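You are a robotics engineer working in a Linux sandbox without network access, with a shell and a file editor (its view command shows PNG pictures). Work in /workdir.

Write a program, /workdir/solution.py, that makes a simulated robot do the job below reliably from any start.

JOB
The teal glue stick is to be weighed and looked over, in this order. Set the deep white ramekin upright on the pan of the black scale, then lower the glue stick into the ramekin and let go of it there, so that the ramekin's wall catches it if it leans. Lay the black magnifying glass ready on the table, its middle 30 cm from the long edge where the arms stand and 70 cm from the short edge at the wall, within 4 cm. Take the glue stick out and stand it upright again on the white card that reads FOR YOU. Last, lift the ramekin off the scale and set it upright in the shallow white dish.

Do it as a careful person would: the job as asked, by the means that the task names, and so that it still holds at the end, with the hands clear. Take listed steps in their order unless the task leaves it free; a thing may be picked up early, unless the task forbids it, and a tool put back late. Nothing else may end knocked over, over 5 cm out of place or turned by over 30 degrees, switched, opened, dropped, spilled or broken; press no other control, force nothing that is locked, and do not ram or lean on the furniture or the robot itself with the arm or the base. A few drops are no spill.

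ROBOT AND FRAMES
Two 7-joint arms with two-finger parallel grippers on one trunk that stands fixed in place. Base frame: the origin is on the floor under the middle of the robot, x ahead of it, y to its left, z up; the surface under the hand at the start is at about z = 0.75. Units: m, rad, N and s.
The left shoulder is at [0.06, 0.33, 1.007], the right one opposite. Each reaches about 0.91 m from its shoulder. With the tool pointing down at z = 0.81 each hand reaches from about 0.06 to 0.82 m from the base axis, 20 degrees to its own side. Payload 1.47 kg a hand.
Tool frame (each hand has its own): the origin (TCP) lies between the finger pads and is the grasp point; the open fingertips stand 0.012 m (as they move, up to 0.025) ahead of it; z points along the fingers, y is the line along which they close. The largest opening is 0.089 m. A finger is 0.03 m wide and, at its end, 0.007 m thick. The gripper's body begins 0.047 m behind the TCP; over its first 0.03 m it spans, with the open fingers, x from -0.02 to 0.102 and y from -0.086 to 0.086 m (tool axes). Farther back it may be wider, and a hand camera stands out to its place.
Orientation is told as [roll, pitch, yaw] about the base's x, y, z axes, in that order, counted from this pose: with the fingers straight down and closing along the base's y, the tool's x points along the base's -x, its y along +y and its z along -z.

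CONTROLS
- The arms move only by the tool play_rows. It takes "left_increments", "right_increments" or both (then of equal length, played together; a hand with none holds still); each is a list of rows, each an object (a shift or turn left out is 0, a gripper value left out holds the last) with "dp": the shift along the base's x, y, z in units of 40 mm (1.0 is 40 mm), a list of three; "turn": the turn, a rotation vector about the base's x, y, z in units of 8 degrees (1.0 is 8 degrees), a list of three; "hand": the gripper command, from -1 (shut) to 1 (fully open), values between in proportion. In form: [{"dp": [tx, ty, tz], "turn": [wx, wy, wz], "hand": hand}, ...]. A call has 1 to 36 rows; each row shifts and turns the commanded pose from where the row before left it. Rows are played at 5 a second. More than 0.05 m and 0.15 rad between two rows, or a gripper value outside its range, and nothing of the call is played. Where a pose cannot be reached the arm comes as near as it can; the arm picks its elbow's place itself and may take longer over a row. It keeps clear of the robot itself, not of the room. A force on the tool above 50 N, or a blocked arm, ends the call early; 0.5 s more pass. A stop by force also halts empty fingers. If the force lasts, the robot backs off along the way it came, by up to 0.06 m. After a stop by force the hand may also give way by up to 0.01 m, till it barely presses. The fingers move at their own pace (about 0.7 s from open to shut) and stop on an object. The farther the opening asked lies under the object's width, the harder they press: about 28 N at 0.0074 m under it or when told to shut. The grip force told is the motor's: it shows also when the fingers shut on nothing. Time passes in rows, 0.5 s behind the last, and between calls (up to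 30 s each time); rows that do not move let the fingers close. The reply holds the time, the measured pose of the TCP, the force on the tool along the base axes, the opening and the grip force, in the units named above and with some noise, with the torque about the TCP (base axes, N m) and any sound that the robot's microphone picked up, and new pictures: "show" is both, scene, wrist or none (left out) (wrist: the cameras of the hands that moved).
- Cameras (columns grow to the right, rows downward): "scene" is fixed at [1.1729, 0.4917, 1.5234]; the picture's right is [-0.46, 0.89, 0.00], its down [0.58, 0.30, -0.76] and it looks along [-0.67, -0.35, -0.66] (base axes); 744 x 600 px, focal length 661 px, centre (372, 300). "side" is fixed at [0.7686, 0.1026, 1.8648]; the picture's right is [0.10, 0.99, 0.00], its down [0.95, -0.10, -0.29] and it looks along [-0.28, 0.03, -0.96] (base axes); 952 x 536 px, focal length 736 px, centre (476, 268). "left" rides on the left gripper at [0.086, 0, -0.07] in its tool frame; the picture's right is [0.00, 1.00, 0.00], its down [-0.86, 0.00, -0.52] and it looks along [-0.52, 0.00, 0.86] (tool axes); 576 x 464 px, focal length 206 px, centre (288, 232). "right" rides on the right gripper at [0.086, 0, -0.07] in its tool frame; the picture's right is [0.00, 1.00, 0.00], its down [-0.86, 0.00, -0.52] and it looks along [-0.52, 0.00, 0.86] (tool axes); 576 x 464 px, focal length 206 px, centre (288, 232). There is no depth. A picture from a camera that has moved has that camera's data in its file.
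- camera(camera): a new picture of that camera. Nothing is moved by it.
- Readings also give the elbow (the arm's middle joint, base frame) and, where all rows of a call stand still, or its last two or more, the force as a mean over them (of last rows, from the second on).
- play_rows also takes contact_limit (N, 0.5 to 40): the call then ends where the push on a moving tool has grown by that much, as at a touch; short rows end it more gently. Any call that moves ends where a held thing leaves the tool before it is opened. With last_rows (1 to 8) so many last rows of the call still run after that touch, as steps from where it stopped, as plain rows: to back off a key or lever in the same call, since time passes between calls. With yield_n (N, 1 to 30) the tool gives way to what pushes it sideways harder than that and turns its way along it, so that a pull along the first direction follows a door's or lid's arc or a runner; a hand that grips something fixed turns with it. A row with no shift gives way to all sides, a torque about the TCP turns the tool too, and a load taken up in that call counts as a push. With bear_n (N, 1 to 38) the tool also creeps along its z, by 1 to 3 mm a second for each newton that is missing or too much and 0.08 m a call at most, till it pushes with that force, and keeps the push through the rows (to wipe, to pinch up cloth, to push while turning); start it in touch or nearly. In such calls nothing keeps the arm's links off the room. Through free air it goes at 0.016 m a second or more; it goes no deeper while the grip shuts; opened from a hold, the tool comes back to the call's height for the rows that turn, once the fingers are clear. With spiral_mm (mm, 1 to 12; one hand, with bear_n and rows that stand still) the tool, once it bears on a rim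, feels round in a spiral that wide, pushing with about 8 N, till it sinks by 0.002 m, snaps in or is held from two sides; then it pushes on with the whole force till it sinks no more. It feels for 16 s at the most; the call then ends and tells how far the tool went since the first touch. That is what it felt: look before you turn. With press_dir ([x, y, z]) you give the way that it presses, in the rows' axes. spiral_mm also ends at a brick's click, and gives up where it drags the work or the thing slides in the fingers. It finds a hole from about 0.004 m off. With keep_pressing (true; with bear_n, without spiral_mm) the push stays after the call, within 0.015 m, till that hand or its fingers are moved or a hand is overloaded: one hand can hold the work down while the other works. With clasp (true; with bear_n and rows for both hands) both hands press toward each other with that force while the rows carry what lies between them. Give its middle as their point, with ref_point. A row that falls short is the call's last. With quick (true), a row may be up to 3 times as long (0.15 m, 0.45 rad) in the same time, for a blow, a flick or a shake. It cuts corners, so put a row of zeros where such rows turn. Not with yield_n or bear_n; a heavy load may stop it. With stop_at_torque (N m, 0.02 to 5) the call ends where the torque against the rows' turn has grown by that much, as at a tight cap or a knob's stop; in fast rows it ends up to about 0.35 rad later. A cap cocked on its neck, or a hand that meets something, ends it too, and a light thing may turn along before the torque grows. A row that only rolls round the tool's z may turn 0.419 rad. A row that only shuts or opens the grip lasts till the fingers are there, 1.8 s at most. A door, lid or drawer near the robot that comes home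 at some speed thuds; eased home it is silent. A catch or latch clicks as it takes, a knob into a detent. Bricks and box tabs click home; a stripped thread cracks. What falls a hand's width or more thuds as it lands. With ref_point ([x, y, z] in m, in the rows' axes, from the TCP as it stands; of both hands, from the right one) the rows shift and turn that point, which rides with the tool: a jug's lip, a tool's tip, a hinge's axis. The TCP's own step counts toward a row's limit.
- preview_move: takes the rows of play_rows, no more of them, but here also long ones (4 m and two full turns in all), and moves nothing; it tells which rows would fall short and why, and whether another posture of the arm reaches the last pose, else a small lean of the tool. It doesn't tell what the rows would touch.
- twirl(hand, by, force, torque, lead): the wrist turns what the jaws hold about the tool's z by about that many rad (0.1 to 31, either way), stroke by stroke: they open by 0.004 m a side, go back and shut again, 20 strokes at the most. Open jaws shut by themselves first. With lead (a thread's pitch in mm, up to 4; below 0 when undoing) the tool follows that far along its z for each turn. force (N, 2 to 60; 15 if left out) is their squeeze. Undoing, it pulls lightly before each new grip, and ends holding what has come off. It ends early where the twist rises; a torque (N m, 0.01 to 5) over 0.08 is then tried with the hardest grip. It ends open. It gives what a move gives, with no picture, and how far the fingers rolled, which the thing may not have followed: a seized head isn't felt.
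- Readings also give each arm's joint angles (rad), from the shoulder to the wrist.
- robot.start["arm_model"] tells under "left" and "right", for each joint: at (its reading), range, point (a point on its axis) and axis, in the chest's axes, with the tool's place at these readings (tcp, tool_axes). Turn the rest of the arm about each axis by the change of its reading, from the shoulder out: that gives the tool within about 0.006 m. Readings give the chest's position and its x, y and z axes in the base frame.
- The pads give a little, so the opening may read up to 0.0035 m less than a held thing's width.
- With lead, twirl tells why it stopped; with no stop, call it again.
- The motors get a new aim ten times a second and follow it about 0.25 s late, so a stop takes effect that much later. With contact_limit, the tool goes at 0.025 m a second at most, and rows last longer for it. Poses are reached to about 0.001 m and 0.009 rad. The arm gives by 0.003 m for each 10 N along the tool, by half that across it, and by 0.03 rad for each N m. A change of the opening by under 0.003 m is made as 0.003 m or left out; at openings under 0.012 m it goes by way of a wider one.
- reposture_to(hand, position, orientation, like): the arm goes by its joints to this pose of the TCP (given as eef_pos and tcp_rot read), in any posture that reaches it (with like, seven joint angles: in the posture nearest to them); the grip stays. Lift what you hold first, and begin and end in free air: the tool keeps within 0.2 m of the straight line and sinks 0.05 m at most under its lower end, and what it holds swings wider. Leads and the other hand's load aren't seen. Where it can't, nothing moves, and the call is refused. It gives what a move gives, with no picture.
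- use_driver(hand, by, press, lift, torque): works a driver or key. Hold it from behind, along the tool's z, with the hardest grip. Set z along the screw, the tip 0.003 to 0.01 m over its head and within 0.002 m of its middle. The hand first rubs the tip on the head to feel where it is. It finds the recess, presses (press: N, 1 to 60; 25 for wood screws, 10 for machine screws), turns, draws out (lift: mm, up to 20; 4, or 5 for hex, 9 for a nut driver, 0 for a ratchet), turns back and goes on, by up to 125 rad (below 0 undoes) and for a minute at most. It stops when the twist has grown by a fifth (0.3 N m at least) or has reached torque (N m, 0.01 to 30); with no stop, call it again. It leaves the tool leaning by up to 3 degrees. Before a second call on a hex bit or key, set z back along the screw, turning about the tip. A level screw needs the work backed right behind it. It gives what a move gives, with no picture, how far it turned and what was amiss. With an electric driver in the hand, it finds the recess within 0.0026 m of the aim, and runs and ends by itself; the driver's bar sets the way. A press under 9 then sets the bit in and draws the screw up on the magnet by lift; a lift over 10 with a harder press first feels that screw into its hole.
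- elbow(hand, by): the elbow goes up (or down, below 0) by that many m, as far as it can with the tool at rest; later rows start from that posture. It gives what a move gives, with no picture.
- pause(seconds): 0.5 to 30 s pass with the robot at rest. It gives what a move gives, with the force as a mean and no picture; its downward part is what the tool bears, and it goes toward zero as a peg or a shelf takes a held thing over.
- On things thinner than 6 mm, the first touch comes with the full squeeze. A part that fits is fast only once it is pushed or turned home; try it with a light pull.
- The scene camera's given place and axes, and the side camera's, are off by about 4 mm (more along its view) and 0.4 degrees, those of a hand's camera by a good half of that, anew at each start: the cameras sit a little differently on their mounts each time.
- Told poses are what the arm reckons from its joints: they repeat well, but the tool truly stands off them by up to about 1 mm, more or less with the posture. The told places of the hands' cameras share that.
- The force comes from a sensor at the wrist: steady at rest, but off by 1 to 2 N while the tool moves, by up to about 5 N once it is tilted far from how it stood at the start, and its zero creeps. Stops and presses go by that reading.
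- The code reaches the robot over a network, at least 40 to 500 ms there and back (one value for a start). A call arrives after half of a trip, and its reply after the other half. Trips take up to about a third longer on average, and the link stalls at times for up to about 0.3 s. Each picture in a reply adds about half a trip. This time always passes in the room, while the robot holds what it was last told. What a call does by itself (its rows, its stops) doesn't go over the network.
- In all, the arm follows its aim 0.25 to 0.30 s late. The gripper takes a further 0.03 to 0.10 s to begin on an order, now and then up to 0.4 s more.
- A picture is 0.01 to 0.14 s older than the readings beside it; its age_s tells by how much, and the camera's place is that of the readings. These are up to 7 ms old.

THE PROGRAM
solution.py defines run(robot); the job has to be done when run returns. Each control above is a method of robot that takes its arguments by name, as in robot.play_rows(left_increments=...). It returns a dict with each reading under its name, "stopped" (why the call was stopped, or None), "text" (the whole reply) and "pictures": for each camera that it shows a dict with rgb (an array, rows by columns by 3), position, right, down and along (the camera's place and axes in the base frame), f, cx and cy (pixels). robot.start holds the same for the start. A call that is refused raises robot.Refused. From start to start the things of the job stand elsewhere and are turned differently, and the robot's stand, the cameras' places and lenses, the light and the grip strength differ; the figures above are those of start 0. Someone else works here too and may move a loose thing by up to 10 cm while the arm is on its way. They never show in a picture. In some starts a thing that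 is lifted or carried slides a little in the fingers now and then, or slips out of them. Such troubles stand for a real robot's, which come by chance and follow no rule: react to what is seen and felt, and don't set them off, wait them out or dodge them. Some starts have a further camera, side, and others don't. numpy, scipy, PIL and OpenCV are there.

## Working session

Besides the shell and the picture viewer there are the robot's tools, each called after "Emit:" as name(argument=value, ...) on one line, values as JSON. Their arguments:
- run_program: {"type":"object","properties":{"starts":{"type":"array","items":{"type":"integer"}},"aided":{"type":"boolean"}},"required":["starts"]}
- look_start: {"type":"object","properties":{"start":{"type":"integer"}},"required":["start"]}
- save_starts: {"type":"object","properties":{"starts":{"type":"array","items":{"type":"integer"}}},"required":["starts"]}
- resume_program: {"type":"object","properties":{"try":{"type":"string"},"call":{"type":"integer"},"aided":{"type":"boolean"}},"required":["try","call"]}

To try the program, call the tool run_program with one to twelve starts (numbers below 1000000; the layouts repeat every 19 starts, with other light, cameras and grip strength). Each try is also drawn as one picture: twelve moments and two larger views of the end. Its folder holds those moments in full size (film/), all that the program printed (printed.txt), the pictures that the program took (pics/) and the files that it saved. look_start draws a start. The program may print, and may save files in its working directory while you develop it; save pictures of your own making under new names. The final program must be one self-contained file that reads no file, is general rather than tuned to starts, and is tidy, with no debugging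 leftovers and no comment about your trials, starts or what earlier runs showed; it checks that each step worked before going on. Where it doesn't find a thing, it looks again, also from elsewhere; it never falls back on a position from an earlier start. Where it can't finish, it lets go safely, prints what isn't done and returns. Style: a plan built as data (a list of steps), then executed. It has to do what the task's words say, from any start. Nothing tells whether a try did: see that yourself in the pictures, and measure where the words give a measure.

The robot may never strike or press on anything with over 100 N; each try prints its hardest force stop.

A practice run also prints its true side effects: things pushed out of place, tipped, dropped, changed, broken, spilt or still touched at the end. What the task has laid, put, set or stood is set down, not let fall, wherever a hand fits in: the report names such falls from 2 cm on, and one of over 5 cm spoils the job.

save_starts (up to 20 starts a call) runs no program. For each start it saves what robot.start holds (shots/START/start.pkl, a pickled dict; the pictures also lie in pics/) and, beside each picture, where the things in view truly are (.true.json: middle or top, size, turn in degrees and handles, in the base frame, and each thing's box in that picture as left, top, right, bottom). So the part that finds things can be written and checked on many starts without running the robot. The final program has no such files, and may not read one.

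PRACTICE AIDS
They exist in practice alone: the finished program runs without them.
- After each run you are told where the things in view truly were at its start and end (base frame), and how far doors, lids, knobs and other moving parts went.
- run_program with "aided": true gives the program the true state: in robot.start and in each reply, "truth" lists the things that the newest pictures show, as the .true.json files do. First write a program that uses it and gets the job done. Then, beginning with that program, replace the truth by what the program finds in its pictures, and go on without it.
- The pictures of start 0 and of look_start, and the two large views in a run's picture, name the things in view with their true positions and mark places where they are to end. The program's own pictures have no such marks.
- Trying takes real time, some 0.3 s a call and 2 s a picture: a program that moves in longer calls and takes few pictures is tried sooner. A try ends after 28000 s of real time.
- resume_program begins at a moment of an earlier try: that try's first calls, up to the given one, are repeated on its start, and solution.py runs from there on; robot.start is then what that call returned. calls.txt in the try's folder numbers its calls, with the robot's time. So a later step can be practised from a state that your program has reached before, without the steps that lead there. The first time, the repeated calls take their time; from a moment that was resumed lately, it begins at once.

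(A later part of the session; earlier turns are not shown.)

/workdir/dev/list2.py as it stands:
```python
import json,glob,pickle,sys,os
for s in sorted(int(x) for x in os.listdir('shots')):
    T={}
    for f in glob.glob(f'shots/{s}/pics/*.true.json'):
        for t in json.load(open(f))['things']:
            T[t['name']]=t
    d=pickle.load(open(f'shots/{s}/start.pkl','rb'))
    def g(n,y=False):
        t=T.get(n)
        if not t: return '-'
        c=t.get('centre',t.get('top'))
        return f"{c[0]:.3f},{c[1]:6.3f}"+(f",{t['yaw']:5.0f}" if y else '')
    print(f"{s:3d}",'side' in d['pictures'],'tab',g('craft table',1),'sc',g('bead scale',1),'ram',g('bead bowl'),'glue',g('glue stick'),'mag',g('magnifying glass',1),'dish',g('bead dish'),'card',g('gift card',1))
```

Emit:
run_program(starts=[11], aided=true)

```text
start 11: the program ran to its end; ended at 10 s after 14 calls; force stops 0; side effects: none; picture: runs/004_start11/film.png
truly, at the start (base frame, m): bead bowl middle [0.798, 0.162, 0.773], turned 76.0 degrees; bead scale pan top [0.578, -0.06, 0.768], turned -90.0 degrees; glue stick middle [0.444, 0.281, 0.798], turned 91.0 degrees; magnifying glass middle [0.59, 0.373, 0.759], turned 60.0 degrees; craft table top [0.92, -0.06, 0.75], turned 90.0 degrees; gift card middle [0.473, -0.42, 0.751], turned 76.0 degrees; dish top [0.502, -0.279, 0.758], turned 76.0 degrees; bead scale tare button middle [0.474, -0.115, 0.769], slid to -0.0 (shut 0.0, open 0.002); bead dish middle [0.502, -0.279, 0.762], turned 76.0 degrees; bead scale middle [0.56, -0.06, 0.759], turned -90.0 degrees; rubber stamp middle [0.68, -0.29, 0.786], turned -90.0 degrees; ink pad middle [0.74, -0.19, 0.757], turned 90.0 degrees; green travel loom middle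 [0.678, -0.398, 0.765], turned 178.0 degrees
truly, at the end (base frame, m): bead bowl middle [0.798, 0.162, 0.773], turned 76.0 degrees; bead scale pan top [0.578, -0.06, 0.768], turned -90.0 degrees; glue stick middle [0.444, 0.281, 0.798], turned 91.0 degrees; magnifying glass middle [0.59, 0.373, 0.759], turned 60.0 degrees; craft table top [0.92, -0.06, 0.75], turned 90.0 degrees; gift card middle [0.473, -0.42, 0.751], turned 76.0 degrees; dish top [0.502, -0.279, 0.758], turned 76.0 degrees; bead scale tare button middle [0.474, -0.115, 0.769], slid to -0.0 (shut 0.0, open 0.002); bead dish middle [0.502, -0.279, 0.762], turned 76.0 degrees; bead scale middle [0.56, -0.06, 0.759], turned -90.0 degrees; rubber stamp middle [0.68, -0.29, 0.786], turned -90.0 degrees; ink pad middle [0.74, -0.19, 0.757], turned 90.0 degrees; green travel loom middle [0.678, -0.398, 0.765], turned 178.0 degrees
truly, parts that move: bead scale tare button slides from 0 (shut) to 2 (open) mm: -0 at the start, -0 to -0 on the way, -0 at the end
01]\nleft_gripper_width: 0.044\nleft_gripper_force: 0.0\nleft_joint angles: [0.979, -0.202, -0.363, 1.852, -0.07, 1.48, -1.819]\nleft_elbow: [0.0688, 0.3501, 1.304]\nright_eef_pos: [0.4344, -0.1588, 1.0301]\nright_tcp_rot: [0.0, 0.0, 0.002]\nright_wrist_force: [0.3, -0.2, -0.3]\nright_ft_torque: [0.04, 0.04, 0.01]\nright_gripper_width: 0.0887\nright_gripper_force: 0.0\nright_joint angles: [1.449, -0.379, -0.876, 2.087, -0.298, 1.316, -2.456]\nright_elbow: [0.0909, -0.4121, 1.2921]\nleft joints allow a turn about the tool's z of: [1.222, -4.887]\nchest position: [0.0002, -0.0, 1.0069]\nchest axes: [[1.0, 0.0, 0.0], [0.0, 1.0, 0.0], [0.0, 0.0, 1.0]]", 'time_s': 2.1, 'left_eef_pos': [0.4154, 0.104, 1.1031], 'left_tcp_rot': [-0.002, 0.002, 0.695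], 'left_wrist_force': [0.0, -0.2, 0.1], 'left_ft_torque': [0.02, -0.01, -0.01], 'left_gripper_width': 0.044, 'left_gripper_force': 0.0, 'left_joint angles': [0.979, -0.202, -0.363, 1.852, -0.07, 1.48, -1.819], 'left_elbow': [0.0688, 0.3501, 1.304], 'right_eef_pos': [0.4344, -0.1588, 1.0301], 'right_tcp_rot': [0.0, 0.0, 0.002], 'right_wrist_force': [0.3, -0.2, -0.3], 'right_ft_torque': [0.04, 0.04, 0.01], 'right_gripper_width': 0.0887, 'right_gripper_force': 0.0, 'right_joint angles': [1.449, -0.379, -0.876, 2.087, -0.298, 1.316, -2.456], 'right_elbow': [0.0909, -0.4121, 1.2921], "left joints allow a turn about the tool's z of": [1.222, -4.887], 'chest position': [0.0002, -0.0, 1.0069], 'chest axes': [[1.0, 0.0, 0.0], [0.0, 1.0, 0.0], [0.0, 0.0, 1.0]]} ['scene', 'left']
{'stopped': None, 'text': 'taken', 'taken': ''} ['side']
time_s: 3.5
left_eef_pos: [0.4151, 0.104, 1.1026]
left_tcp_rot: [-0.002, 0.002, 0.695]
left_wrist_force: [0.0, 0.0, 0.3]
left_mean force: [-0.1, -0.01, 0.05]
left_ft_torque: [0.01, 0.0, -0.01]
left_gripper_width: 0.044
left_gripper_force: 0.0
left_joint angles: [0.979, -0.204, -0.363, 1.855, -0.07, 1.478, -1.817]
left_elbow: [0.0688, 0.3501, 1.304]
right_eef_pos: [0.4344, -0.1588, 1.0301]
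right_tcp_rot: [0.0, 0.0, 0.002]
right_wrist_force: [0.5, 0.1, 0.0]
right_mean force: [0.38, 0.01, 0.01]
right_ft_torque: [-0.01, 0.07, 0.01]
right_gripper_width: 0.0887
right_gripper_force: 0.1
right_joint angles: [1.449, -0.379, -0.876, 2.087, -0.298, 1.316, -2.456]
right_elbow: [0.0909, -0.4121, 1.2921]
chest position: [0.0002, -0.0, 1.0069]
chest axes: [[1.0, 0.0, 0.0], [0.0, 1.0, 0.0], [0.0, 0.0, 1.0]]
-1 4.7 0.0 12.7
-0.8 5.8 0.0081 0.0
-0.5 6.9 0.022 0.1
0 8.0 0.044 0.0
0.5 9.1 0.0667 0.0
1 10.2 0.0887 0.0
```

```bash
cd /workdir; python3 dev/list2.py | sed -n '20,24p;39p'; ls runs/004_start11 runs/004_start11/*/; cat runs/004_start11/calls.txt; head -c 3500 runs/004_start11/printed.txt
```

```text
 19 True tab 0.920, 0.040,   90 sc 0.560, 0.040,  -90 ram 0.687, 0.251 glue 0.496, 0.212 mag 0.515, 0.493,   52 dish 0.575,-0.134 card 0.563,-0.307,  136
 20 True tab 0.920, 0.040,   90 sc 0.560, 0.040,  -90 ram 0.612, 0.203 glue 0.691, 0.317 mag 0.584, 0.468, -117 dish 0.580,-0.161 card 0.567,-0.348,  165
 21 True tab 0.920,-0.010,   90 sc 0.560,-0.010,  -90 ram 0.774, 0.208 glue 0.444, 0.231 mag 0.592, 0.405,  -93 dish 0.524,-0.254 card 0.455,-0.401,  158
 22 True tab 0.920, 0.040,   90 sc 0.560, 0.040,  -90 ram 0.660, 0.225 glue 0.450, 0.200 mag 0.487, 0.416,  108 dish 0.553,-0.153 card 0.560,-0.298, -108
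 23 True tab 0.920,-0.060,   90 sc 0.560,-0.060,  -90 ram 0.705, 0.230 glue 0.690, 0.092 mag 0.460, 0.189,  110 dish 0.593,-0.227 card 0.500,-0.367,  163
1000 True tab 0.920, 0.040,   90 sc 0.560, 0.040,  -90 ram 0.562, 0.356 glue 0.659, 0.220 mag 0.439, 0.284,   85 dish 0.553,-0.309 card 0.611,-0.099, -177
runs/004_start11:
calls.txt
film
film.png
pics
printed.txt
solution.py

runs/004_start11/film/:
00_0s.png
01_0s.png
02_2s.png
03_2s.png
04_2s.png
05_2s.png
06_8s.png
07_8s.png
08_8s.png
09_8s.png
10_10s.png
11_10s.png

runs/004_start11/pics/:
000_left.json
000_left.png
000_right.json
000_right.png
000_scene.json
000_scene.png
000_side.json
000_side.png
006_left.json
006_left.png
006_scene.json
006_scene.png
007_side.json
007_side.png
009_left.json
009_left.png
010_left.json
010_left.png
011_left.json
011_left.png
012_left.json
012_left.png
014_left.json
014_left.png
015_left.json
015_left.png
1 0.1 s preview_move
2 0.2 s preview_move
3 0.3 s preview_move
4 0.4 s preview_move
5 0.5 s preview_move
6 2.1 s play_rows
7 2.3 s camera
8 3.5 s pause
9 4.7 s play_rows
10 5.8 s play_rows
11 6.9 s play_rows
12 8.0 s play_rows
13 9.1 s play_rows
14 10.2 s play_rows
/workdir/runs/004_start11 ['.link', 'solution.py', 'printed.txt', 'pics'] True 3.13.15 (main, Aug  5 2026, 12:25:43) [GCC 15.3.0] 2
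['Refused', 'start']
dict_keys(['stopped', 'text', 'time_s', 'left_eef_pos', 'left_tcp_rot', 'left_wrist_force', 'left_ft_torque', 'left_gripper_width', 'left_gripper_force', 'left_joint angles', 'left_elbow', 'right_eef_pos', 'right_tcp_rot', 'right_wrist_force', 'right_ft_torque', 'right_gripper_width', 'right_gripper_force', 'right_joint angles', 'right_elbow', 'chest position', 'chest axes', 'truth', 'pictures', 'arm_model'])
['bead bowl', 'bead scale pan', 'glue stick', 'magnifying glass', 'craft table', 'gift card', 'dish', 'bead scale tare button', 'bead dish', 'bead scale', 'rubber stamp', 'ink pad', 'green travel loom']
[0.757, 0.17, 0.78] 0 {'stopped': None, 'text': 'every row is in reach', 'every row is in reach': '', 'truth': [{'name': 'bead bowl', 'centre': [0.798, 0.162, 0.773], 'size': [0.09, 0.088, 0.046], 'yaw': 76.0, 'tilt': 0, 'foot_top_z': [0.75, 0.796]}, {'name': 'bead scale pan', 'top': [0.578, -0.06, 0.768], 'size': [0.146, 0.14], 'yaw': -90.0}, {'name': 'glue stick', 'centre': [0.444, 0.281, 0.798], 'size': [0.025, 0.024, 0.097], 'yaw': 91.0, 'tilt': 0, 'foot_top_z': [0.75, 0.847]}, {'name': 'magnifying glass', 'centre': [0.59, 0.373, 0.759], 'size': [0.19, 0.083, 0.018], 'yaw': 60.0, 'tilt': 0, 'foot_top_z': [0.75, 0.768], 'handles': [[0.566, 0.332, 0.759]]}, {'name': 'craft table', 'top': [0.92, -0.06, 0.75], 'size': [1.6, 0.5], 'yaw': 90.0}, {'name': 'gift card', 'centre': [0.473, -0.42, 0.751], 'size': [0.127, 0.076, 0.002], 'yaw': 76.0, 'tilt': 0, 'foot_top_z': [0.75, 0.752]}, {'name': 'dish', 'top': [0.502, -0.279, 0.758], 'size': [0.055, 0.055], 'yaw': 76.0}, {'name': 'bead scale tare button', 'centre': [0.474, -0.115, 0.769], 'handles': [[0.474, -0.115, 0.771]], 'moves': 'slides', 'axis': [0.0, 0.0, -1.0], 'now': -0.0, 'shut_open': [0.0, 0.002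]}, {'name': 'bead dish', 'centre': [0.502, -0.279, 0.762], 'size': [0.11, 0.11, 0.024], 'yaw': 76.0, 'tilt': 0, 'foot_top_z': [0.75, 0.774]}, {'name': 'bead scale', 'centre': [0.56, -0.06, 0.759], 'size': [0.17, 0.22, 0.018], 'yaw': -90.0, 'tilt': 0, 'foot_top_z': [0.75, 0.768]}, {'name': 'rubber stamp', 'centre': [0.68, -0.29, 0.786], 'size': [0.06, 0.03, 0.073], 'yaw': -90.0, 'tilt': 0, 'foot_top_z': [0.75, 0.823]}, {'name': 'ink pad', 'centre': [0.74, -0.19, 0.757], 'size': [0.11, 0.072, 0.014], 'yaw': 90.0, 'tilt': 0, 'foot_top_z': [0.75, 0.764]}, {'name': 'green travel loom', 'centre': [0.678, -0.398, 0.765], 'size': [0.046, 0.096, 0.03], 'yaw': 178.0, 'tilt': 0, 'foot_top_z': [0.75, 0.78]}]} 0.287581205368042
[0.757, 0.17, 0.78] -60 {'stopped': None, 'text': 'left hand would fall short: row 1 (row 1: joint 7 at its end (1 is at the shoulder); short by 0.124 m and 0.262 rad; another posture of the arm reaches the last pose)', 'left hand would fall short': 'row 1 (row 1: joint 7 at its end (1 is at the shoulder); short by 0.124 m and 0.262 rad; another posture of the arm reaches the last pose)', 'truth': [{'name': 'bead bowl', 'centre': [0.798, 0.162, 0.773], 'size': [0.09, 0.088, 0.046], 'yaw': 76.0, 'tilt': 0, 'foot_top_z': [0.75, 0.796]}, {'name': 'bead scale pan', 'top': [0.578, -0.06, 0.768], 'size': [0.146, 0.14], 'yaw': -90.0}, {'name': 'glue stick', 'centre': [0.444, 0.281, 0.798], 'size': [0.025, 0.024, 0.097], 'yaw': 91.0, 'tilt': 0, 'foot_top_z': [0.75, 0.847]}, {'name': 'magnifying glass', 'centre': [0.59, 0.373, 0.759],
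```

```bash
cd /workdir; grep -o "^\[0\.[0-9]*, 0\.[0-9]*, 0\.[0-9]*\] [-0-9]* {'stopped': None, 'text': [^}]*'truth'" runs/004_start11/printed.txt | cut -c1-330
python3 - <<'E'
from PIL import Image
a=[Image.open(f'/workdir/runs/004_start11/pics/{n}_left.png') for n in ('009','011','012','015')]
M=Image.new('RGB',(1152,928))
for i,im in enumerate(a): M.paste(im,((i%2)*576,(i//2)*464))
M.save('/workdir/dev/t.png')
E
```

```text
[0.757, 0.17, 0.78] 0 {'stopped': None, 'text': 'every row is in reach', 'every row is in reach': '', 'truth'
[0.757, 0.17, 0.78] -60 {'stopped': None, 'text': 'left hand would fall short: row 1 (row 1: joint 7 at its end (1 is at the shoulder); short by 0.124 m and 0.262 rad; another posture of the arm reaches the last pose)', 'left hand would fall short': 'row 1 (row 1: joint 7 at its end (1 is at the shoulder); short by 0.124 m and 0
[0.8, 0.17, 0.78] 60 {'stopped': None, 'text': 'left hand would fall short: row 1 (row 1: the arm is stretched; short by 0.043 m and 0.087 rad; no clear posture reaches the last pose from here; it does with the tool turned by [-0.262, -0.454, 0.0] rad about the base axes)', 'left hand would fall short': 'row 1 (row 1: the arm is
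[0.6, 0.2, 0.8] 0 {'stopped': None, 'text': 'every row is in reach', 'every row is in reach': '', 'truth'
[0.6, 0.2, 0.8] -170 {'stopped': None, 'text': 'left hand would fall short: row 1 (row 1: joint 7 at its end (1 is at the shoulder); short by 0.221 m and 1.693 rad; another posture of the arm reaches the last pose)', 'left hand would fall short': 'row 1 (row 1: joint 7 at its end (1 is at the shoulder); short by 0.221 m and 1.69
```

View /workdir/dev/t.png

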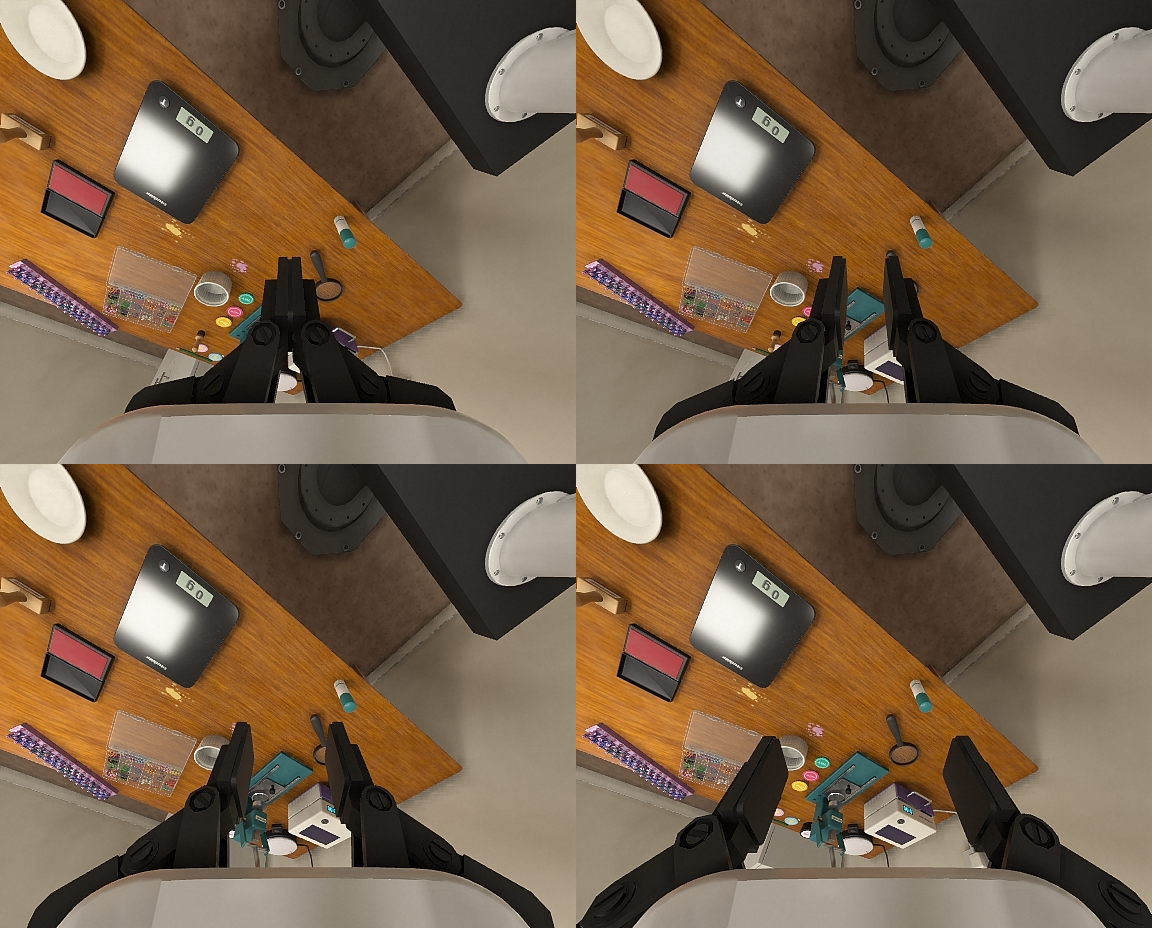

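```bash
cd /workdir; cat > dev/lib.py <<'E'
import numpy as np, json, pickle
from scipy.spatial.transform import Rotation as Rot
R0=np.diag([-1.,1,-1])
def tool(psi,lean=None):
    R=Rot.from_euler('z',psi-np.pi).as_matrix()@R0
    if lean is not None: R=Rot.from_rotvec(lean).as_matrix()@R
    return R
class Bot:
    def __init__(s,robot):
        s.r=robot; s.last=robot.start; s.truth={}; s.n=0; s.note(robot.start)
    def note(s,r):
        for t in r.get('truth',[]): s.truth[t['name']]=t
        if 'left_eef_pos' in r: s.last=r
        return r
    def pose(s,h):
        return np.array(s.last[h+'_eef_pos']),Rot.from_euler('xyz',s.last[h+'_tcp_rot']).as_matrix()@R0
    def rows(s,h,p,R=None,w=None,step=0.03,turn=0.12,long=None):
        p0,Ra=s.pose(h)
        rv=np.zeros(3) if R is None else Rot.from_matrix(R@Ra.T).as_rotvec()
        d=np.array(p)-p0
        n=max(1,int(np.ceil(max(np.linalg.norm(d)/step,np.linalg.norm(rv)/turn))))
        rows=[{'dp':list(d/n/0.04),'turn':list(rv/n/np.radians(8))} for _ in range(n)]
        if w is not None: rows[0]['hand']=float(np.clip(w/0.089*2-1,-1,1))
        return rows
    def go(s,h,p,R=None,w=None,step=0.03,turn=0.12,**k):
        rows=s.rows(h,p,R,w,step,turn)
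        while rows:
            r=s.note(s.r.play_rows(**{h+'_increments':rows[:36]},**k)); rows=rows[36:]
            if r['stopped']: break
        q,Q=s.pose(h)
        print(f"[{r['time_s']}] go {h} err {np.round((q-p)*1000,1)} w {r[h+'_gripper_width']} gf {r[h+'_gripper_force']} F {r[h+'_wrist_force']} T {r[h+'_ft_torque']} q {r[h+'_joint angles']}",r['stopped'] or '', s.extra(r))
        return r
    def extra(s,r):
        return [l for l in r['text'].split('\n') if not any(k in l for k in ('time_s','eef_pos','tcp_rot','wrist_force','ft_torque','gripper_','joint','elbow','chest'))]
    def grip(s,h,w,**k):
        r=s.note(s.r.play_rows(**{h+'_increments':[{'hand':float(np.clip(w/0.089*2-1,-1,1))}]},**k))
        print(f"[{r['time_s']}] grip {h} w {r[h+'_gripper_width']} gf {r[h+'_gripper_force']} F {r[h+'_wrist_force']}",r['stopped'] or '',s.extra(r))
        return r
    def T(s,n):
        t=s.truth[n]; return np.array(t.get('centre',t.get('top')))
    def tell(s,n):
        t=s.truth[n]; print('   truth',n,t.get('centre'),t.get('yaw'),t.get('tilt'),t.get('foot_top_z'))
E
cat > solution.py <<'E'
import sys; sys.path.insert(0,'/workdir/dev')
from lib import *
def run(robot):
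    b=Bot(robot); L='left'
    ram=b.T('bead bowl'); glue=b.T('glue stick'); pan=b.T('bead scale pan'); mag=b.T('magnifying glass')
    b.go('right',[0.42,-0.3,1.0],tool(np.radians(-120)))
    b.go(L,[0.5,0.3,1.0],tool(np.radians(110)),w=0.03,show='wrist')
    b.go(L,[mag[0],mag[1],0.86],tool(np.radians(140)),w=0.0,show='wrist')
    b.go(L,[mag[0],mag[1],0.80],tool(np.radians(140)),w=0.0,show='wrist')
    b.go(L,[mag[0],mag[1],0.92],tool(np.radians(140)),w=0.03)
    g=ram+[-0.042,0,0]
    R=tool(np.radians(90))
    b.go(L,[g[0],g[1],0.92],R,show='wrist')
    b.go(L,[g[0],g[1],0.85],R,show='wrist')
    b.go(L,[g[0],g[1],0.79],R,contact_limit=5,show='wrist'); b.tell('bead bowl')
    b.grip(L,0,show='both'); b.tell('bead bowl')
    b.go(L,[g[0],g[1],0.84],R,step=0.01,show='both'); b.tell('bead bowl')
    print(b.extra(robot.pause(seconds=1)))
    q=pan+[-0.042,0,0]
    b.go(L,[q[0],q[1],0.84],R,step=0.02,show='both'); b.tell('bead bowl')
    b.go(L,[q[0],q[1],0.80],R,step=0.004,contact_limit=3,show='both'); b.tell('bead bowl')
    b.grip(L,0.03,show='both'); b.tell('bead bowl')
    b.go(L,[q[0],q[1],0.92],R,show='both'); b.tell('bead bowl')
    glue=b.T('glue stick')
    b.go(L,[glue[0],glue[1],0.92],R,w=0.06,show='wrist')
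    b.go(L,[glue[0],glue[1],0.88],R,show='wrist')
    b.go(L,[glue[0],glue[1],0.83],R,contact_limit=4,show='wrist'); b.tell('glue stick')
    b.grip(L,0,show='both'); b.tell('glue stick')
    b.go(L,[glue[0],glue[1],0.91],R,step=0.015,show='both'); b.tell('glue stick')
    ram=b.T('bead bowl')
    b.go(L,[ram[0],ram[1],0.91],R,step=0.02,show='both'); b.tell('glue stick')
    b.go(L,[ram[0],ram[1],0.84],R,step=0.004,contact_limit=2,show='both'); b.tell('glue stick')
    b.grip(L,0.05,show='both'); b.tell('glue stick')
    b.go(L,[ram[0],ram[1],0.93],R,show='both'); b.tell('glue stick')
    t=b.truth['magnifying glass']; hd=np.array(t['handles'][0]); R=tool(np.radians(t['yaw']+180))
    b.go(L,[0.5,0.35,0.93],tool(np.radians(100)))
    R=tool(np.radians(t['yaw']))
    b.go(L,[hd[0],hd[1],0.86],R,w=0.05,show='wrist')
    b.go(L,[hd[0],hd[1],0.76],R,contact_limit=3,show='wrist')
    p,_=b.pose(L); b.go(L,p+[0,0,0.004],R)
    b.grip(L,0,show='both'); b.tell('magnifying glass')
    b.go(L,[hd[0],hd[1],0.82],R,step=0.015,show='both'); b.tell('magnifying glass')
    print(b.extra(robot.pause(seconds=1)))
    b.go(L,[hd[0],hd[1],0.76],R,step=0.004,contact_limit=3,show='both'); b.tell('magnifying glass')
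    b.grip(L,0.05,show='both'); b.tell('magnifying glass')
    b.go(L,[hd[0],hd[1],0.9],R)
    d=b.T('bead dish'); H='right'; R=tool(np.radians(-90))
    b.go(H,[d[0],d[1],0.9],R,w=0,show='wrist')
    b.go(H,[d[0],d[1],0.82],R,show='wrist')
    c=b.T('gift card')
    b.go(H,[c[0],c[1],0.85],R,show='wrist')
E
```

```text
(no output)
```

Emit:
run_program(starts=[0], aided=true)

```text
start 0: the program ran to its end; ended at 73 s after 37 calls; force stops 0; side effects: none; picture: runs/005_start0/film.png
truly, at the start (base frame, m): bead bowl middle [0.687, 0.251, 0.773], turned -135.0 degrees; bead scale pan top [0.578, 0.04, 0.768], turned -90.0 degrees; glue stick middle [0.496, 0.212, 0.798], turned 109.0 degrees; magnifying glass middle [0.515, 0.493, 0.759], turned 52.0 degrees; craft table top [0.92, 0.04, 0.75], turned 90.0 degrees; gift card middle [0.563, -0.307, 0.751], turned 136.0 degrees; dish top [0.575, -0.134, 0.758], turned -97.0 degrees; bead scale tare button middle [0.474, -0.015, 0.769], slid to -0.0 (shut 0.0, open 0.002); bead dish middle [0.575, -0.134, 0.762], turned -97.0 degrees; bead scale middle [0.56, 0.04, 0.759], turned -90.0 degrees; rubber stamp middle [0.68, -0.19, 0.786], turned -90.0 degrees; ink pad middle [0.74, -0.09, 0.757], turned 90.0 degrees; press lever middle [0.858, 0.47, 0.94], turned to -0.0 degrees (shut 0.0, open 62.0); start key of the curing box middle [0.755, 0.625, 0.849], slid to -0.0 (shut 0.0, open 0.002); green travel loom middle [0.678, -0.298, 0.765], turned 178.0 degrees; finished badge middle [0.795, 0.36, 0.754], turned -80.0 degrees
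truly, at the end (base frame, m): bead bowl middle [0.574, 0.04, 0.791], turned -133.0 degrees; bead scale pan top [0.578, 0.04, 0.768], turned -90.0 degrees; glue stick middle [0.575, 0.042, 0.824], turned 109.0 degrees; magnifying glass middle [0.515, 0.493, 0.759], turned 53.0 degrees; craft table top [0.92, 0.04, 0.75], turned 90.0 degrees; gift card middle [0.563, -0.307, 0.751], turned 136.0 degrees; dish top [0.575, -0.134, 0.758], turned -97.0 degrees; bead dish middle [0.575, -0.134, 0.762], turned -97.0 degrees; rubber stamp middle [0.68, -0.19, 0.786], turned -90.0 degrees; green travel loom middle [0.678, -0.298, 0.765], turned 178.0 degrees; bead scale tare button middle [0.474, -0.015, 0.769], slid to -0.0 (shut 0.0, open 0.002); start key of the curing box middle [0.755, 0.625, 0.849], slid to -0.0 (shut 0.0, open 0.002); finished badge middle [0.795, 0.36, 0.754], turned -80.0 degrees; press lever middle [0.858, 0.47, 0.94], turned to -0.0 degrees (shut 0.0, open 62.0); bead scale middle [0.56, 0.04, 0.759], turned -90.0 degrees; curing drawer middle [0.767, 0.67, 0.769], slid to 0.0 (shut 0.0, open 0.115)
truly, parts that move: bead scale tare button slides from 0 (shut) to 2 (open) mm: -0 at the start, -0 to -0 on the way, -0 at the end; press lever turns from 0 (shut) to 62 (open) degrees: -0 at the start, -0 to -0 on the way, -0 at the end; start key of the curing box slides from 0 (shut) to 2 (open) mm: -0 at the start, -0 to -0 on the way, -0 at the end; press ram slides from 0 (shut) to 22 (open) mm: 0 at the start, 0 to 0 on the way, 0 at the end; curing drawer slides from 0 (shut) to 115 (open) mm: 0 at the start, 0 to 0 on the way, 0 at the end; sliding die slides from 0 (shut) to 100 (open) mm: 0 at the start, 0 to 0 on the way, 0 at the end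; bead box lid turns from 0 (shut) to 186 (open) degrees: 186 at the start, 186 to 186 on the way, 186 at the end; ink pad lid turns from 0 (shut) to 180 (open) degrees: 180 at the start, 180 to 180 on the way, 180 at the end

[57.9] go left err [ 0.2 -1.1 14.6] w 0.0497 gf 0.0 F [-1.0, 0.1, 1.9] T [-0.04, -0.01, -0.01] q [-1.15, 0.401, 0.845, 2.323, -0.546, 0.609, 1.025] stopped in row 4 (left hand): the force on the tool changed by as much as was asked; the commanded pose now lies on the row's line, as far along as the tool got ["stopped in row 4 (left hand): the force on the tool changed by as much as was asked; the commanded pose now lies on the row's line, as far along as the tool got"]
[59.0] go left err [-0.1  1.   0.5] w 0.0497 gf 0.1 F [-0.1, 0.0, 0.0] T [0.0, -0.02, 0.01] q [-1.171, 0.394, 0.864, 2.32, -0.517, 0.621, 0.997]  []
[60.2] grip left w 0.0248 gf 27.7 F [0.1, 0.0, -0.1]  ['left_mean force: [0.03, 0.04, -0.1]', 'right_mean force: [0.08, 0.0, 0.41]']
   truth magnifying glass [0.515, 0.493, 0.759] 53.0 0 [0.75, 0.768]
[61.4] go left err [-0.4 -0.2 -0.4] w 0.0248 gf 28.1 F [-0.1, -0.1, -1.1] T [-0.03, 0.04, 0.01] q [-1.262, 0.278, 0.979, 2.313, -0.36, 0.709, 0.881]  []
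   truth magnifying glass [0.515, 0.493, 0.8] 52.0 0 [0.791, 0.809]
['left_mean force: [-0.09, 0.02, -1.24]', 'right_mean force: [0.08, -0.13, 0.31]']
[66.1] go left err [ 0.1  0.1 19. ] w 0.0248 gf 28.0 F [-0.4, -0.1, 0.9] T [-0.08, 0.04, 0.01] q [-1.147, 0.382, 0.841, 2.323, -0.506, 0.614, 0.991] stopped in row 12 (left hand): the force on the tool changed by as much as was asked; the commanded pose now lies on the row's line, as far along as the tool got ["stopped in row 12 (left hand): the force on the tool changed by as much as was asked; the commanded pose now lies on the row's line, as far along as the tool got"]
   truth magnifying glass [0.515, 0.493, 0.759] 53.0 0 [0.75, 0.768]
[67.8] grip left w 0.0501 gf 0.1 F [-0.3, 0.0, -0.1]  ['left_mean force: [-0.24, 0.03, 0.1]', 'right_mean force: [0.05, -0.03, 0.51]']
   truth magnifying glass [0.515, 0.493, 0.759] 53.0 0 [0.75, 0.768]
[69.4] go left err [-0.6  0.1  0. ] w 0.0501 gf 0.0 F [-0.3, 0.1, -0.1] T [-0.01, -0.01, 0.01] q [-1.347, -0.009, 1.061, 2.25, 0.005, 0.894, 0.621]  []
[71.5] go right err [-115.1 -121.3   73.9] w 0.0 gf 19.2 F [0.3, 0.2, 0.6] T [-0.05, 0.04, 0.01] q [2.567, -2.019, -0.56, 2.087, -1.573, 2.642, -3.063]  []
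[72.3] go right err [-115.  -118.9  152.4] w 0.0 gf 19.5 F [0.2, 0.0, 0.6] T [-0.02, 0.03, 0.01] q [2.571, -2.021, -0.564, 2.089, -1.574, 2.639, -3.06]  []
[73.2] go right err [-103.1   53.7  121.6] w 0.0 gf 19.5 F [0.0, -0.2, 0.2] T [0.02, 0.0, 0.01] q [2.567, -2.025, -0.567, 2.091, -1.576, 2.639, -3.061]  []
```

```bash
cd /workdir; cut -c1-215 runs/005_start0/printed.txt | head -48; ls runs/005_start0/pics | grep png | tr '\n' ' '; cat > dev/mont.py <<'E'
import sys
from PIL import Image
def mont(files,cols,out='/workdir/dev/t.png',crop=None,scale=1):
    a=[Image.open(f).convert('RGB') for f in files]
    if crop: a=[i.crop(crop) for i in a]
    if scale!=1: a=[i.resize((int(i.size[0]*scale),int(i.size[1]*scale)),Image.LANCZOS) for i in a]
    w=max(i.size[0] for i in a);h=max(i.size[1] for i in a)
    M=Image.new('RGB',(w*cols,h*((len(a)+cols-1)//cols)))
    for i,im in enumerate(a): M.paste(im,((i%cols)*w,(i//cols)*h))
    M.save(out)
if __name__=='__main__':
    mont([f'/workdir/runs/{sys.argv[1]}/pics/{n}.png' for n in sys.argv[3:]],int(sys.argv[2]))
E
```

```text
[3.3] go right err [-0.1 -0.3  1. ] w 0.0888 gf 0.0 F [-0.1, 0.2, -0.1] T [-0.05, -0.01, 0.0] q [1.951, -1.573, -0.876, 2.19, -1.122, 2.121, -3.06]  []
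[6.1] go left err [-0.3 -0.5  0.2] w 0.0296 gf 0.1 F [-0.1, 0.0, -0.1] T [0.0, 0.0, 0.0] q [-1.133, -0.276, 1.1, 2.063, 0.257, 1.218, 1.777]  []
[8.4] go left err [ 0.3  0.  -0.4] w 0.0 gf 22.9 F [-0.1, 0.1, 0.1] T [0.0, -0.01, 0.0] q [-1.257, 0.312, 0.951, 2.131, -0.33, 0.852, 2.337]  []
[9.4] go left err [-0.1  0.8  1. ] w 0.0 gf 22.9 F [0.0, -0.1, -0.1] T [0.02, -0.01, 0.01] q [-1.164, 0.447, 0.841, 2.162, -0.506, 0.735, 2.457]  []
[10.8] go left err [-0.7 -0.4 -1. ] w 0.03 gf 0.0 F [-0.3, 0.3, -0.5] T [-0.01, -0.03, 0.0] q [-1.34, 0.178, 1.038, 2.07, -0.182, 0.988, 2.236]  []
[13.4] go left err [1.4 0.5 0.7] w 0.03 gf 0.0 F [-0.1, 0.2, -0.2] T [0.0, -0.03, 0.0] q [-0.614, 0.689, 1.018, 1.548, -0.607, 1.25, 2.073]  []
[14.7] go left err [-0.7 -1.4  0.5] w 0.03 gf 0.0 F [0.0, -0.5, 0.1] T [0.09, 0.0, 0.01] q [-0.599, 0.766, 0.958, 1.639, -0.688, 1.107, 2.122]  []
[17.8] go left err [ 0.   1.  -0.8] w 0.03 gf 0.1 F [0.0, 0.1, 0.2] T [-0.01, -0.01, 0.0] q [-0.553, 0.846, 0.866, 1.667, -0.747, 0.995, 2.143]  []
   truth bead bowl [0.687, 0.251, 0.773] -135.0 0 [0.75, 0.796]
[19.0] grip left w 0.0085 gf 27.8 F [-1.3, 0.3, 3.5]  ['left_mean force: [-0.86, 0.15, 2.48]', 'right_mean force: [0.06, 0.04, 0.39]']
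   truth bead bowl [0.684, 0.252, 0.774] -133.0 2 [0.749, 0.799]
[20.7] go left err [-1.6  0.2 -2.3] w 0.0085 gf 27.9 F [-0.1, 0.1, -2.0] T [-0.01, 0.06, 0.0] q [-0.586, 0.778, 0.93, 1.646, -0.688, 1.086, 2.114]  []
   truth bead bowl [0.682, 0.251, 0.819] -133.0 4 [0.792, 0.846]
['left_mean force: [-0.16, 0.0, -2.03]', 'right_mean force: [0.03, -0.02, 0.45]']
[25.3] go left err [ 0.8  0.1 -0.1] w 0.0085 gf 28.2 F [0.2, 0.0, -1.9] T [0.02, 0.09, 0.01] q [-0.286, 0.702, 0.998, 1.806, -0.684, 1.025, 2.559]  []
   truth bead bowl [0.576, 0.041, 0.822] -133.0 3 [0.796, 0.849]
[27.9] go left err [-0.9 -0.7 10.6] w 0.0085 gf 28.8 F [-0.3, 0.2, -1.6] T [0.0, 0.01, 0.01] q [-0.253, 0.735, 0.944, 1.826, -0.717, 0.963, 2.58] stopped in row 9 (left hand): the force on the tool changed by as muc
   truth bead bowl [0.574, 0.04, 0.793] -133.0 3 [0.767, 0.819]
[28.9] grip left w 0.03 gf 0.1 F [-0.1, 0.1, 0.1]  ['left_mean force: [-0.2, 0.14, -0.37]', 'right_mean force: [-0.01, 0.08, 0.51]']
   truth bead bowl [0.574, 0.04, 0.791] -133.0 0 [0.768, 0.814]
[30.6] go left err [-0.3  0.1 -0.2] w 0.03 gf 0.0 F [-0.1, -0.1, -0.1] T [0.03, -0.02, 0.0] q [-0.323, 0.579, 1.075, 1.728, -0.552, 1.175, 2.482]  []
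   truth bead bowl [0.574, 0.04, 0.791] -133.0 0 [0.768, 0.814]
[32.4] go left err [ 0.1 -0.7 -0.6] w 0.0601 gf 0.0 F [0.0, -0.4, 0.5] T [0.04, 0.02, -0.01] q [-1.292, 0.271, 1.623, 2.183, -0.325, 0.991, 2.077]  []
[33.6] go left err [ 0.2  0.7 -0.6] w 0.0601 gf 0.0 F [-0.2, 0.2, 0.5] T [-0.02, -0.03, 0.02] q [-1.08, 0.293, 1.389, 2.229, -0.37, 0.895, 2.11]  []
[36.2] go left err [ 0.3 -0.5  0.5] w 0.0601 gf 0.0 F [0.0, 0.1, 0.1] T [-0.01, -0.01, 0.01] q [-0.885, 0.382, 1.171, 2.267, -0.503, 0.785, 2.201]  []
   truth glue stick [0.496, 0.212, 0.798] 109.0 0 [0.75, 0.847]
[37.5] grip left w 0.0248 gf 27.5 F [-0.1, 0.2, 0.1]  ['left_mean force: [-0.08, 0.1, 0.14]', 'right_mean force: [0.01, -0.09, 0.69]']
   truth glue stick [0.496, 0.212, 0.799] 109.0 0 [0.75, 0.847]
[39.4] go left err [ 0.2 -0.5 -0.3] w 0.0248 gf 27.9 F [0.1, 0.3, -0.4] T [-0.03, 0.01, 0.0] q [-1.22, 0.229, 1.538, 2.192, -0.286, 0.967, 2.056]  []
   truth glue stick [0.497, 0.212, 0.879] 109.0 0 [0.83, 0.928]
[42.0] go left err [ 0.8  0.4 -0.6] w 0.0248 gf 28.0 F [-0.2, 0.2, -0.5] T [-0.03, -0.05, 0.01] q [-0.215, 0.672, 0.969, 1.576, -0.583, 1.206, 2.436]  []
   truth glue stick [0.575, 0.042, 0.875] 109.0 0 [0.827, 0.924]
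[45.7] go left err [ 0.7  0.5 18.8] w 0.0248 gf 27.5 F [0.0, -0.2, 0.3] T [0.0, 0.0, 0.01] q [-0.206, 0.735, 0.93, 1.635, -0.646, 1.105, 2.473] stopped in row 15 (left hand): the force on the tool changed by as much
   truth glue stick [0.575, 0.042, 0.825] 109.0 0 [0.776, 0.873]
[47.0] grip left w 0.0497 gf 0.1 F [-0.1, 0.0, 0.1]  ['left_mean force: [-0.03, 0.05, 0.25]', 'right_mean force: [-0.17, -0.1, 0.29]']
   truth glue stick [0.575, 0.042, 0.824] 109.0 0 [0.776, 0.873]
[48.4] go left err [-0.3  0.   0.1] w 0.0497 gf 0.0 F [-0.3, 0.2, 0.0] T [-0.02, -0.04, -0.01] q [-0.227, 0.654, 0.997, 1.548, -0.564, 1.248, 2.433]  []
   truth glue stick [0.575, 0.042, 0.824] 109.0 0 [0.776, 0.873]
[51.4] go left err [-0.5  0.4 -0.5] w 0.0497 gf 0.0 F [0.0, 0.2, 0.2] T [-0.02, 0.01, 0.02] q [-1.253, -0.145, 1.173, 2.213, 0.162, 0.991, 1.566]  []
[53.4] go left err [ 0.6 -0.6  0.8] w 0.0497 gf 0.0 F [0.1, 0.0, 0.3] T [0.01, 0.01, 0.0] q [-1.368, 0.148, 1.096, 2.288, -0.183, 0.794, 0.759]  []
[57.9] go left err [ 0.2 -1.1 14.6] w 0.0497 gf 0.0 F [-1.0, 0.1, 1.9] T [-0.04, -0.01, -0.01] q [-1.15, 0.401, 0.845, 2.323, -0.546, 0.609, 1.025] stopped in row 4 (left hand): the force on the tool changed by as m
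[59.0] go left err [-0.1  1.   0.5] w 0.0497 gf 0.1 F [-0.1, 0.0, 0.0] T [0.0, -0.02, 0.01] q [-1.171, 0.394, 0.864, 2.32, -0.517, 0.621, 0.997]  []
[60.2] grip left w 0.0248 gf 27.7 F [0.1, 0.0, -0.1]  ['left_mean force: [0.03, 0.04, -0.1]', 'right_mean force: [0.08, 0.0, 0.41]']
   truth magnifying glass [0.515, 0.493, 0.759] 53.0 0 [0.75, 0.768]
[61.4] go left err [-0.4 -0.2 -0.4] w 0.0248 gf 28.1 F [-0.1, -0.1, -1.1] T [-0.03, 0.04, 0.01] q [-1.262, 0.278, 0.979, 2.313, -0.36, 0.709, 0.881]  []
   truth magnifying glass [0.515, 0.493, 0.8] 52.0 0 [0.791, 0.809]
['left_mean force: [-0.09, 0.02, -1.24]', 'right_mean force: [0.08, -0.13, 0.31]']
[66.1] go left err [ 0.1  0.1 19. ] w 0.0248 gf 28.0 F [-0.4, -0.1, 0.9] T [-0.08, 0.04, 0.01] q [-1.147, 0.382, 0.841, 2.323, -0.506, 0.614, 0.991] stopped in row 12 (left hand): the force on the tool changed by as
000_left.png 000_right.png 000_scene.png 000_side.png 002_left.png 004_left.png 005_left.png 007_left.png 009_left.png 010_left.png 011_left.png 011_scene.png 012_left.png 012_scene.png 014_left.png 014_scene.png 015_left.png 015_scene.png 016_left.png 016_scene.png 017_left.png 017_scene.png 018_left.png 019_left.png 020_left.png 022_left.png 022_scene.png 023_left.png 023_scene.png 024_left.png 024_scene.png 025_left.png 025_scene.png 026_left.png 026_scene.png 027_left.png 027_scene.png 029_left.png 031_left.png 034_left.png 034_scene.png 035_left.png 035_scene.png 037_left.png 037_scene.png 038_left.png 038_scene.png 040_right.png 041_right.png 042_right.png 
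```

```bash
cd /workdir; python3 dev/mont.py 005_start0 3 004_left 009_left 012_left 019_left 023_left 026_left 029_left 035_left 017_left
```

```text
(no output)
```

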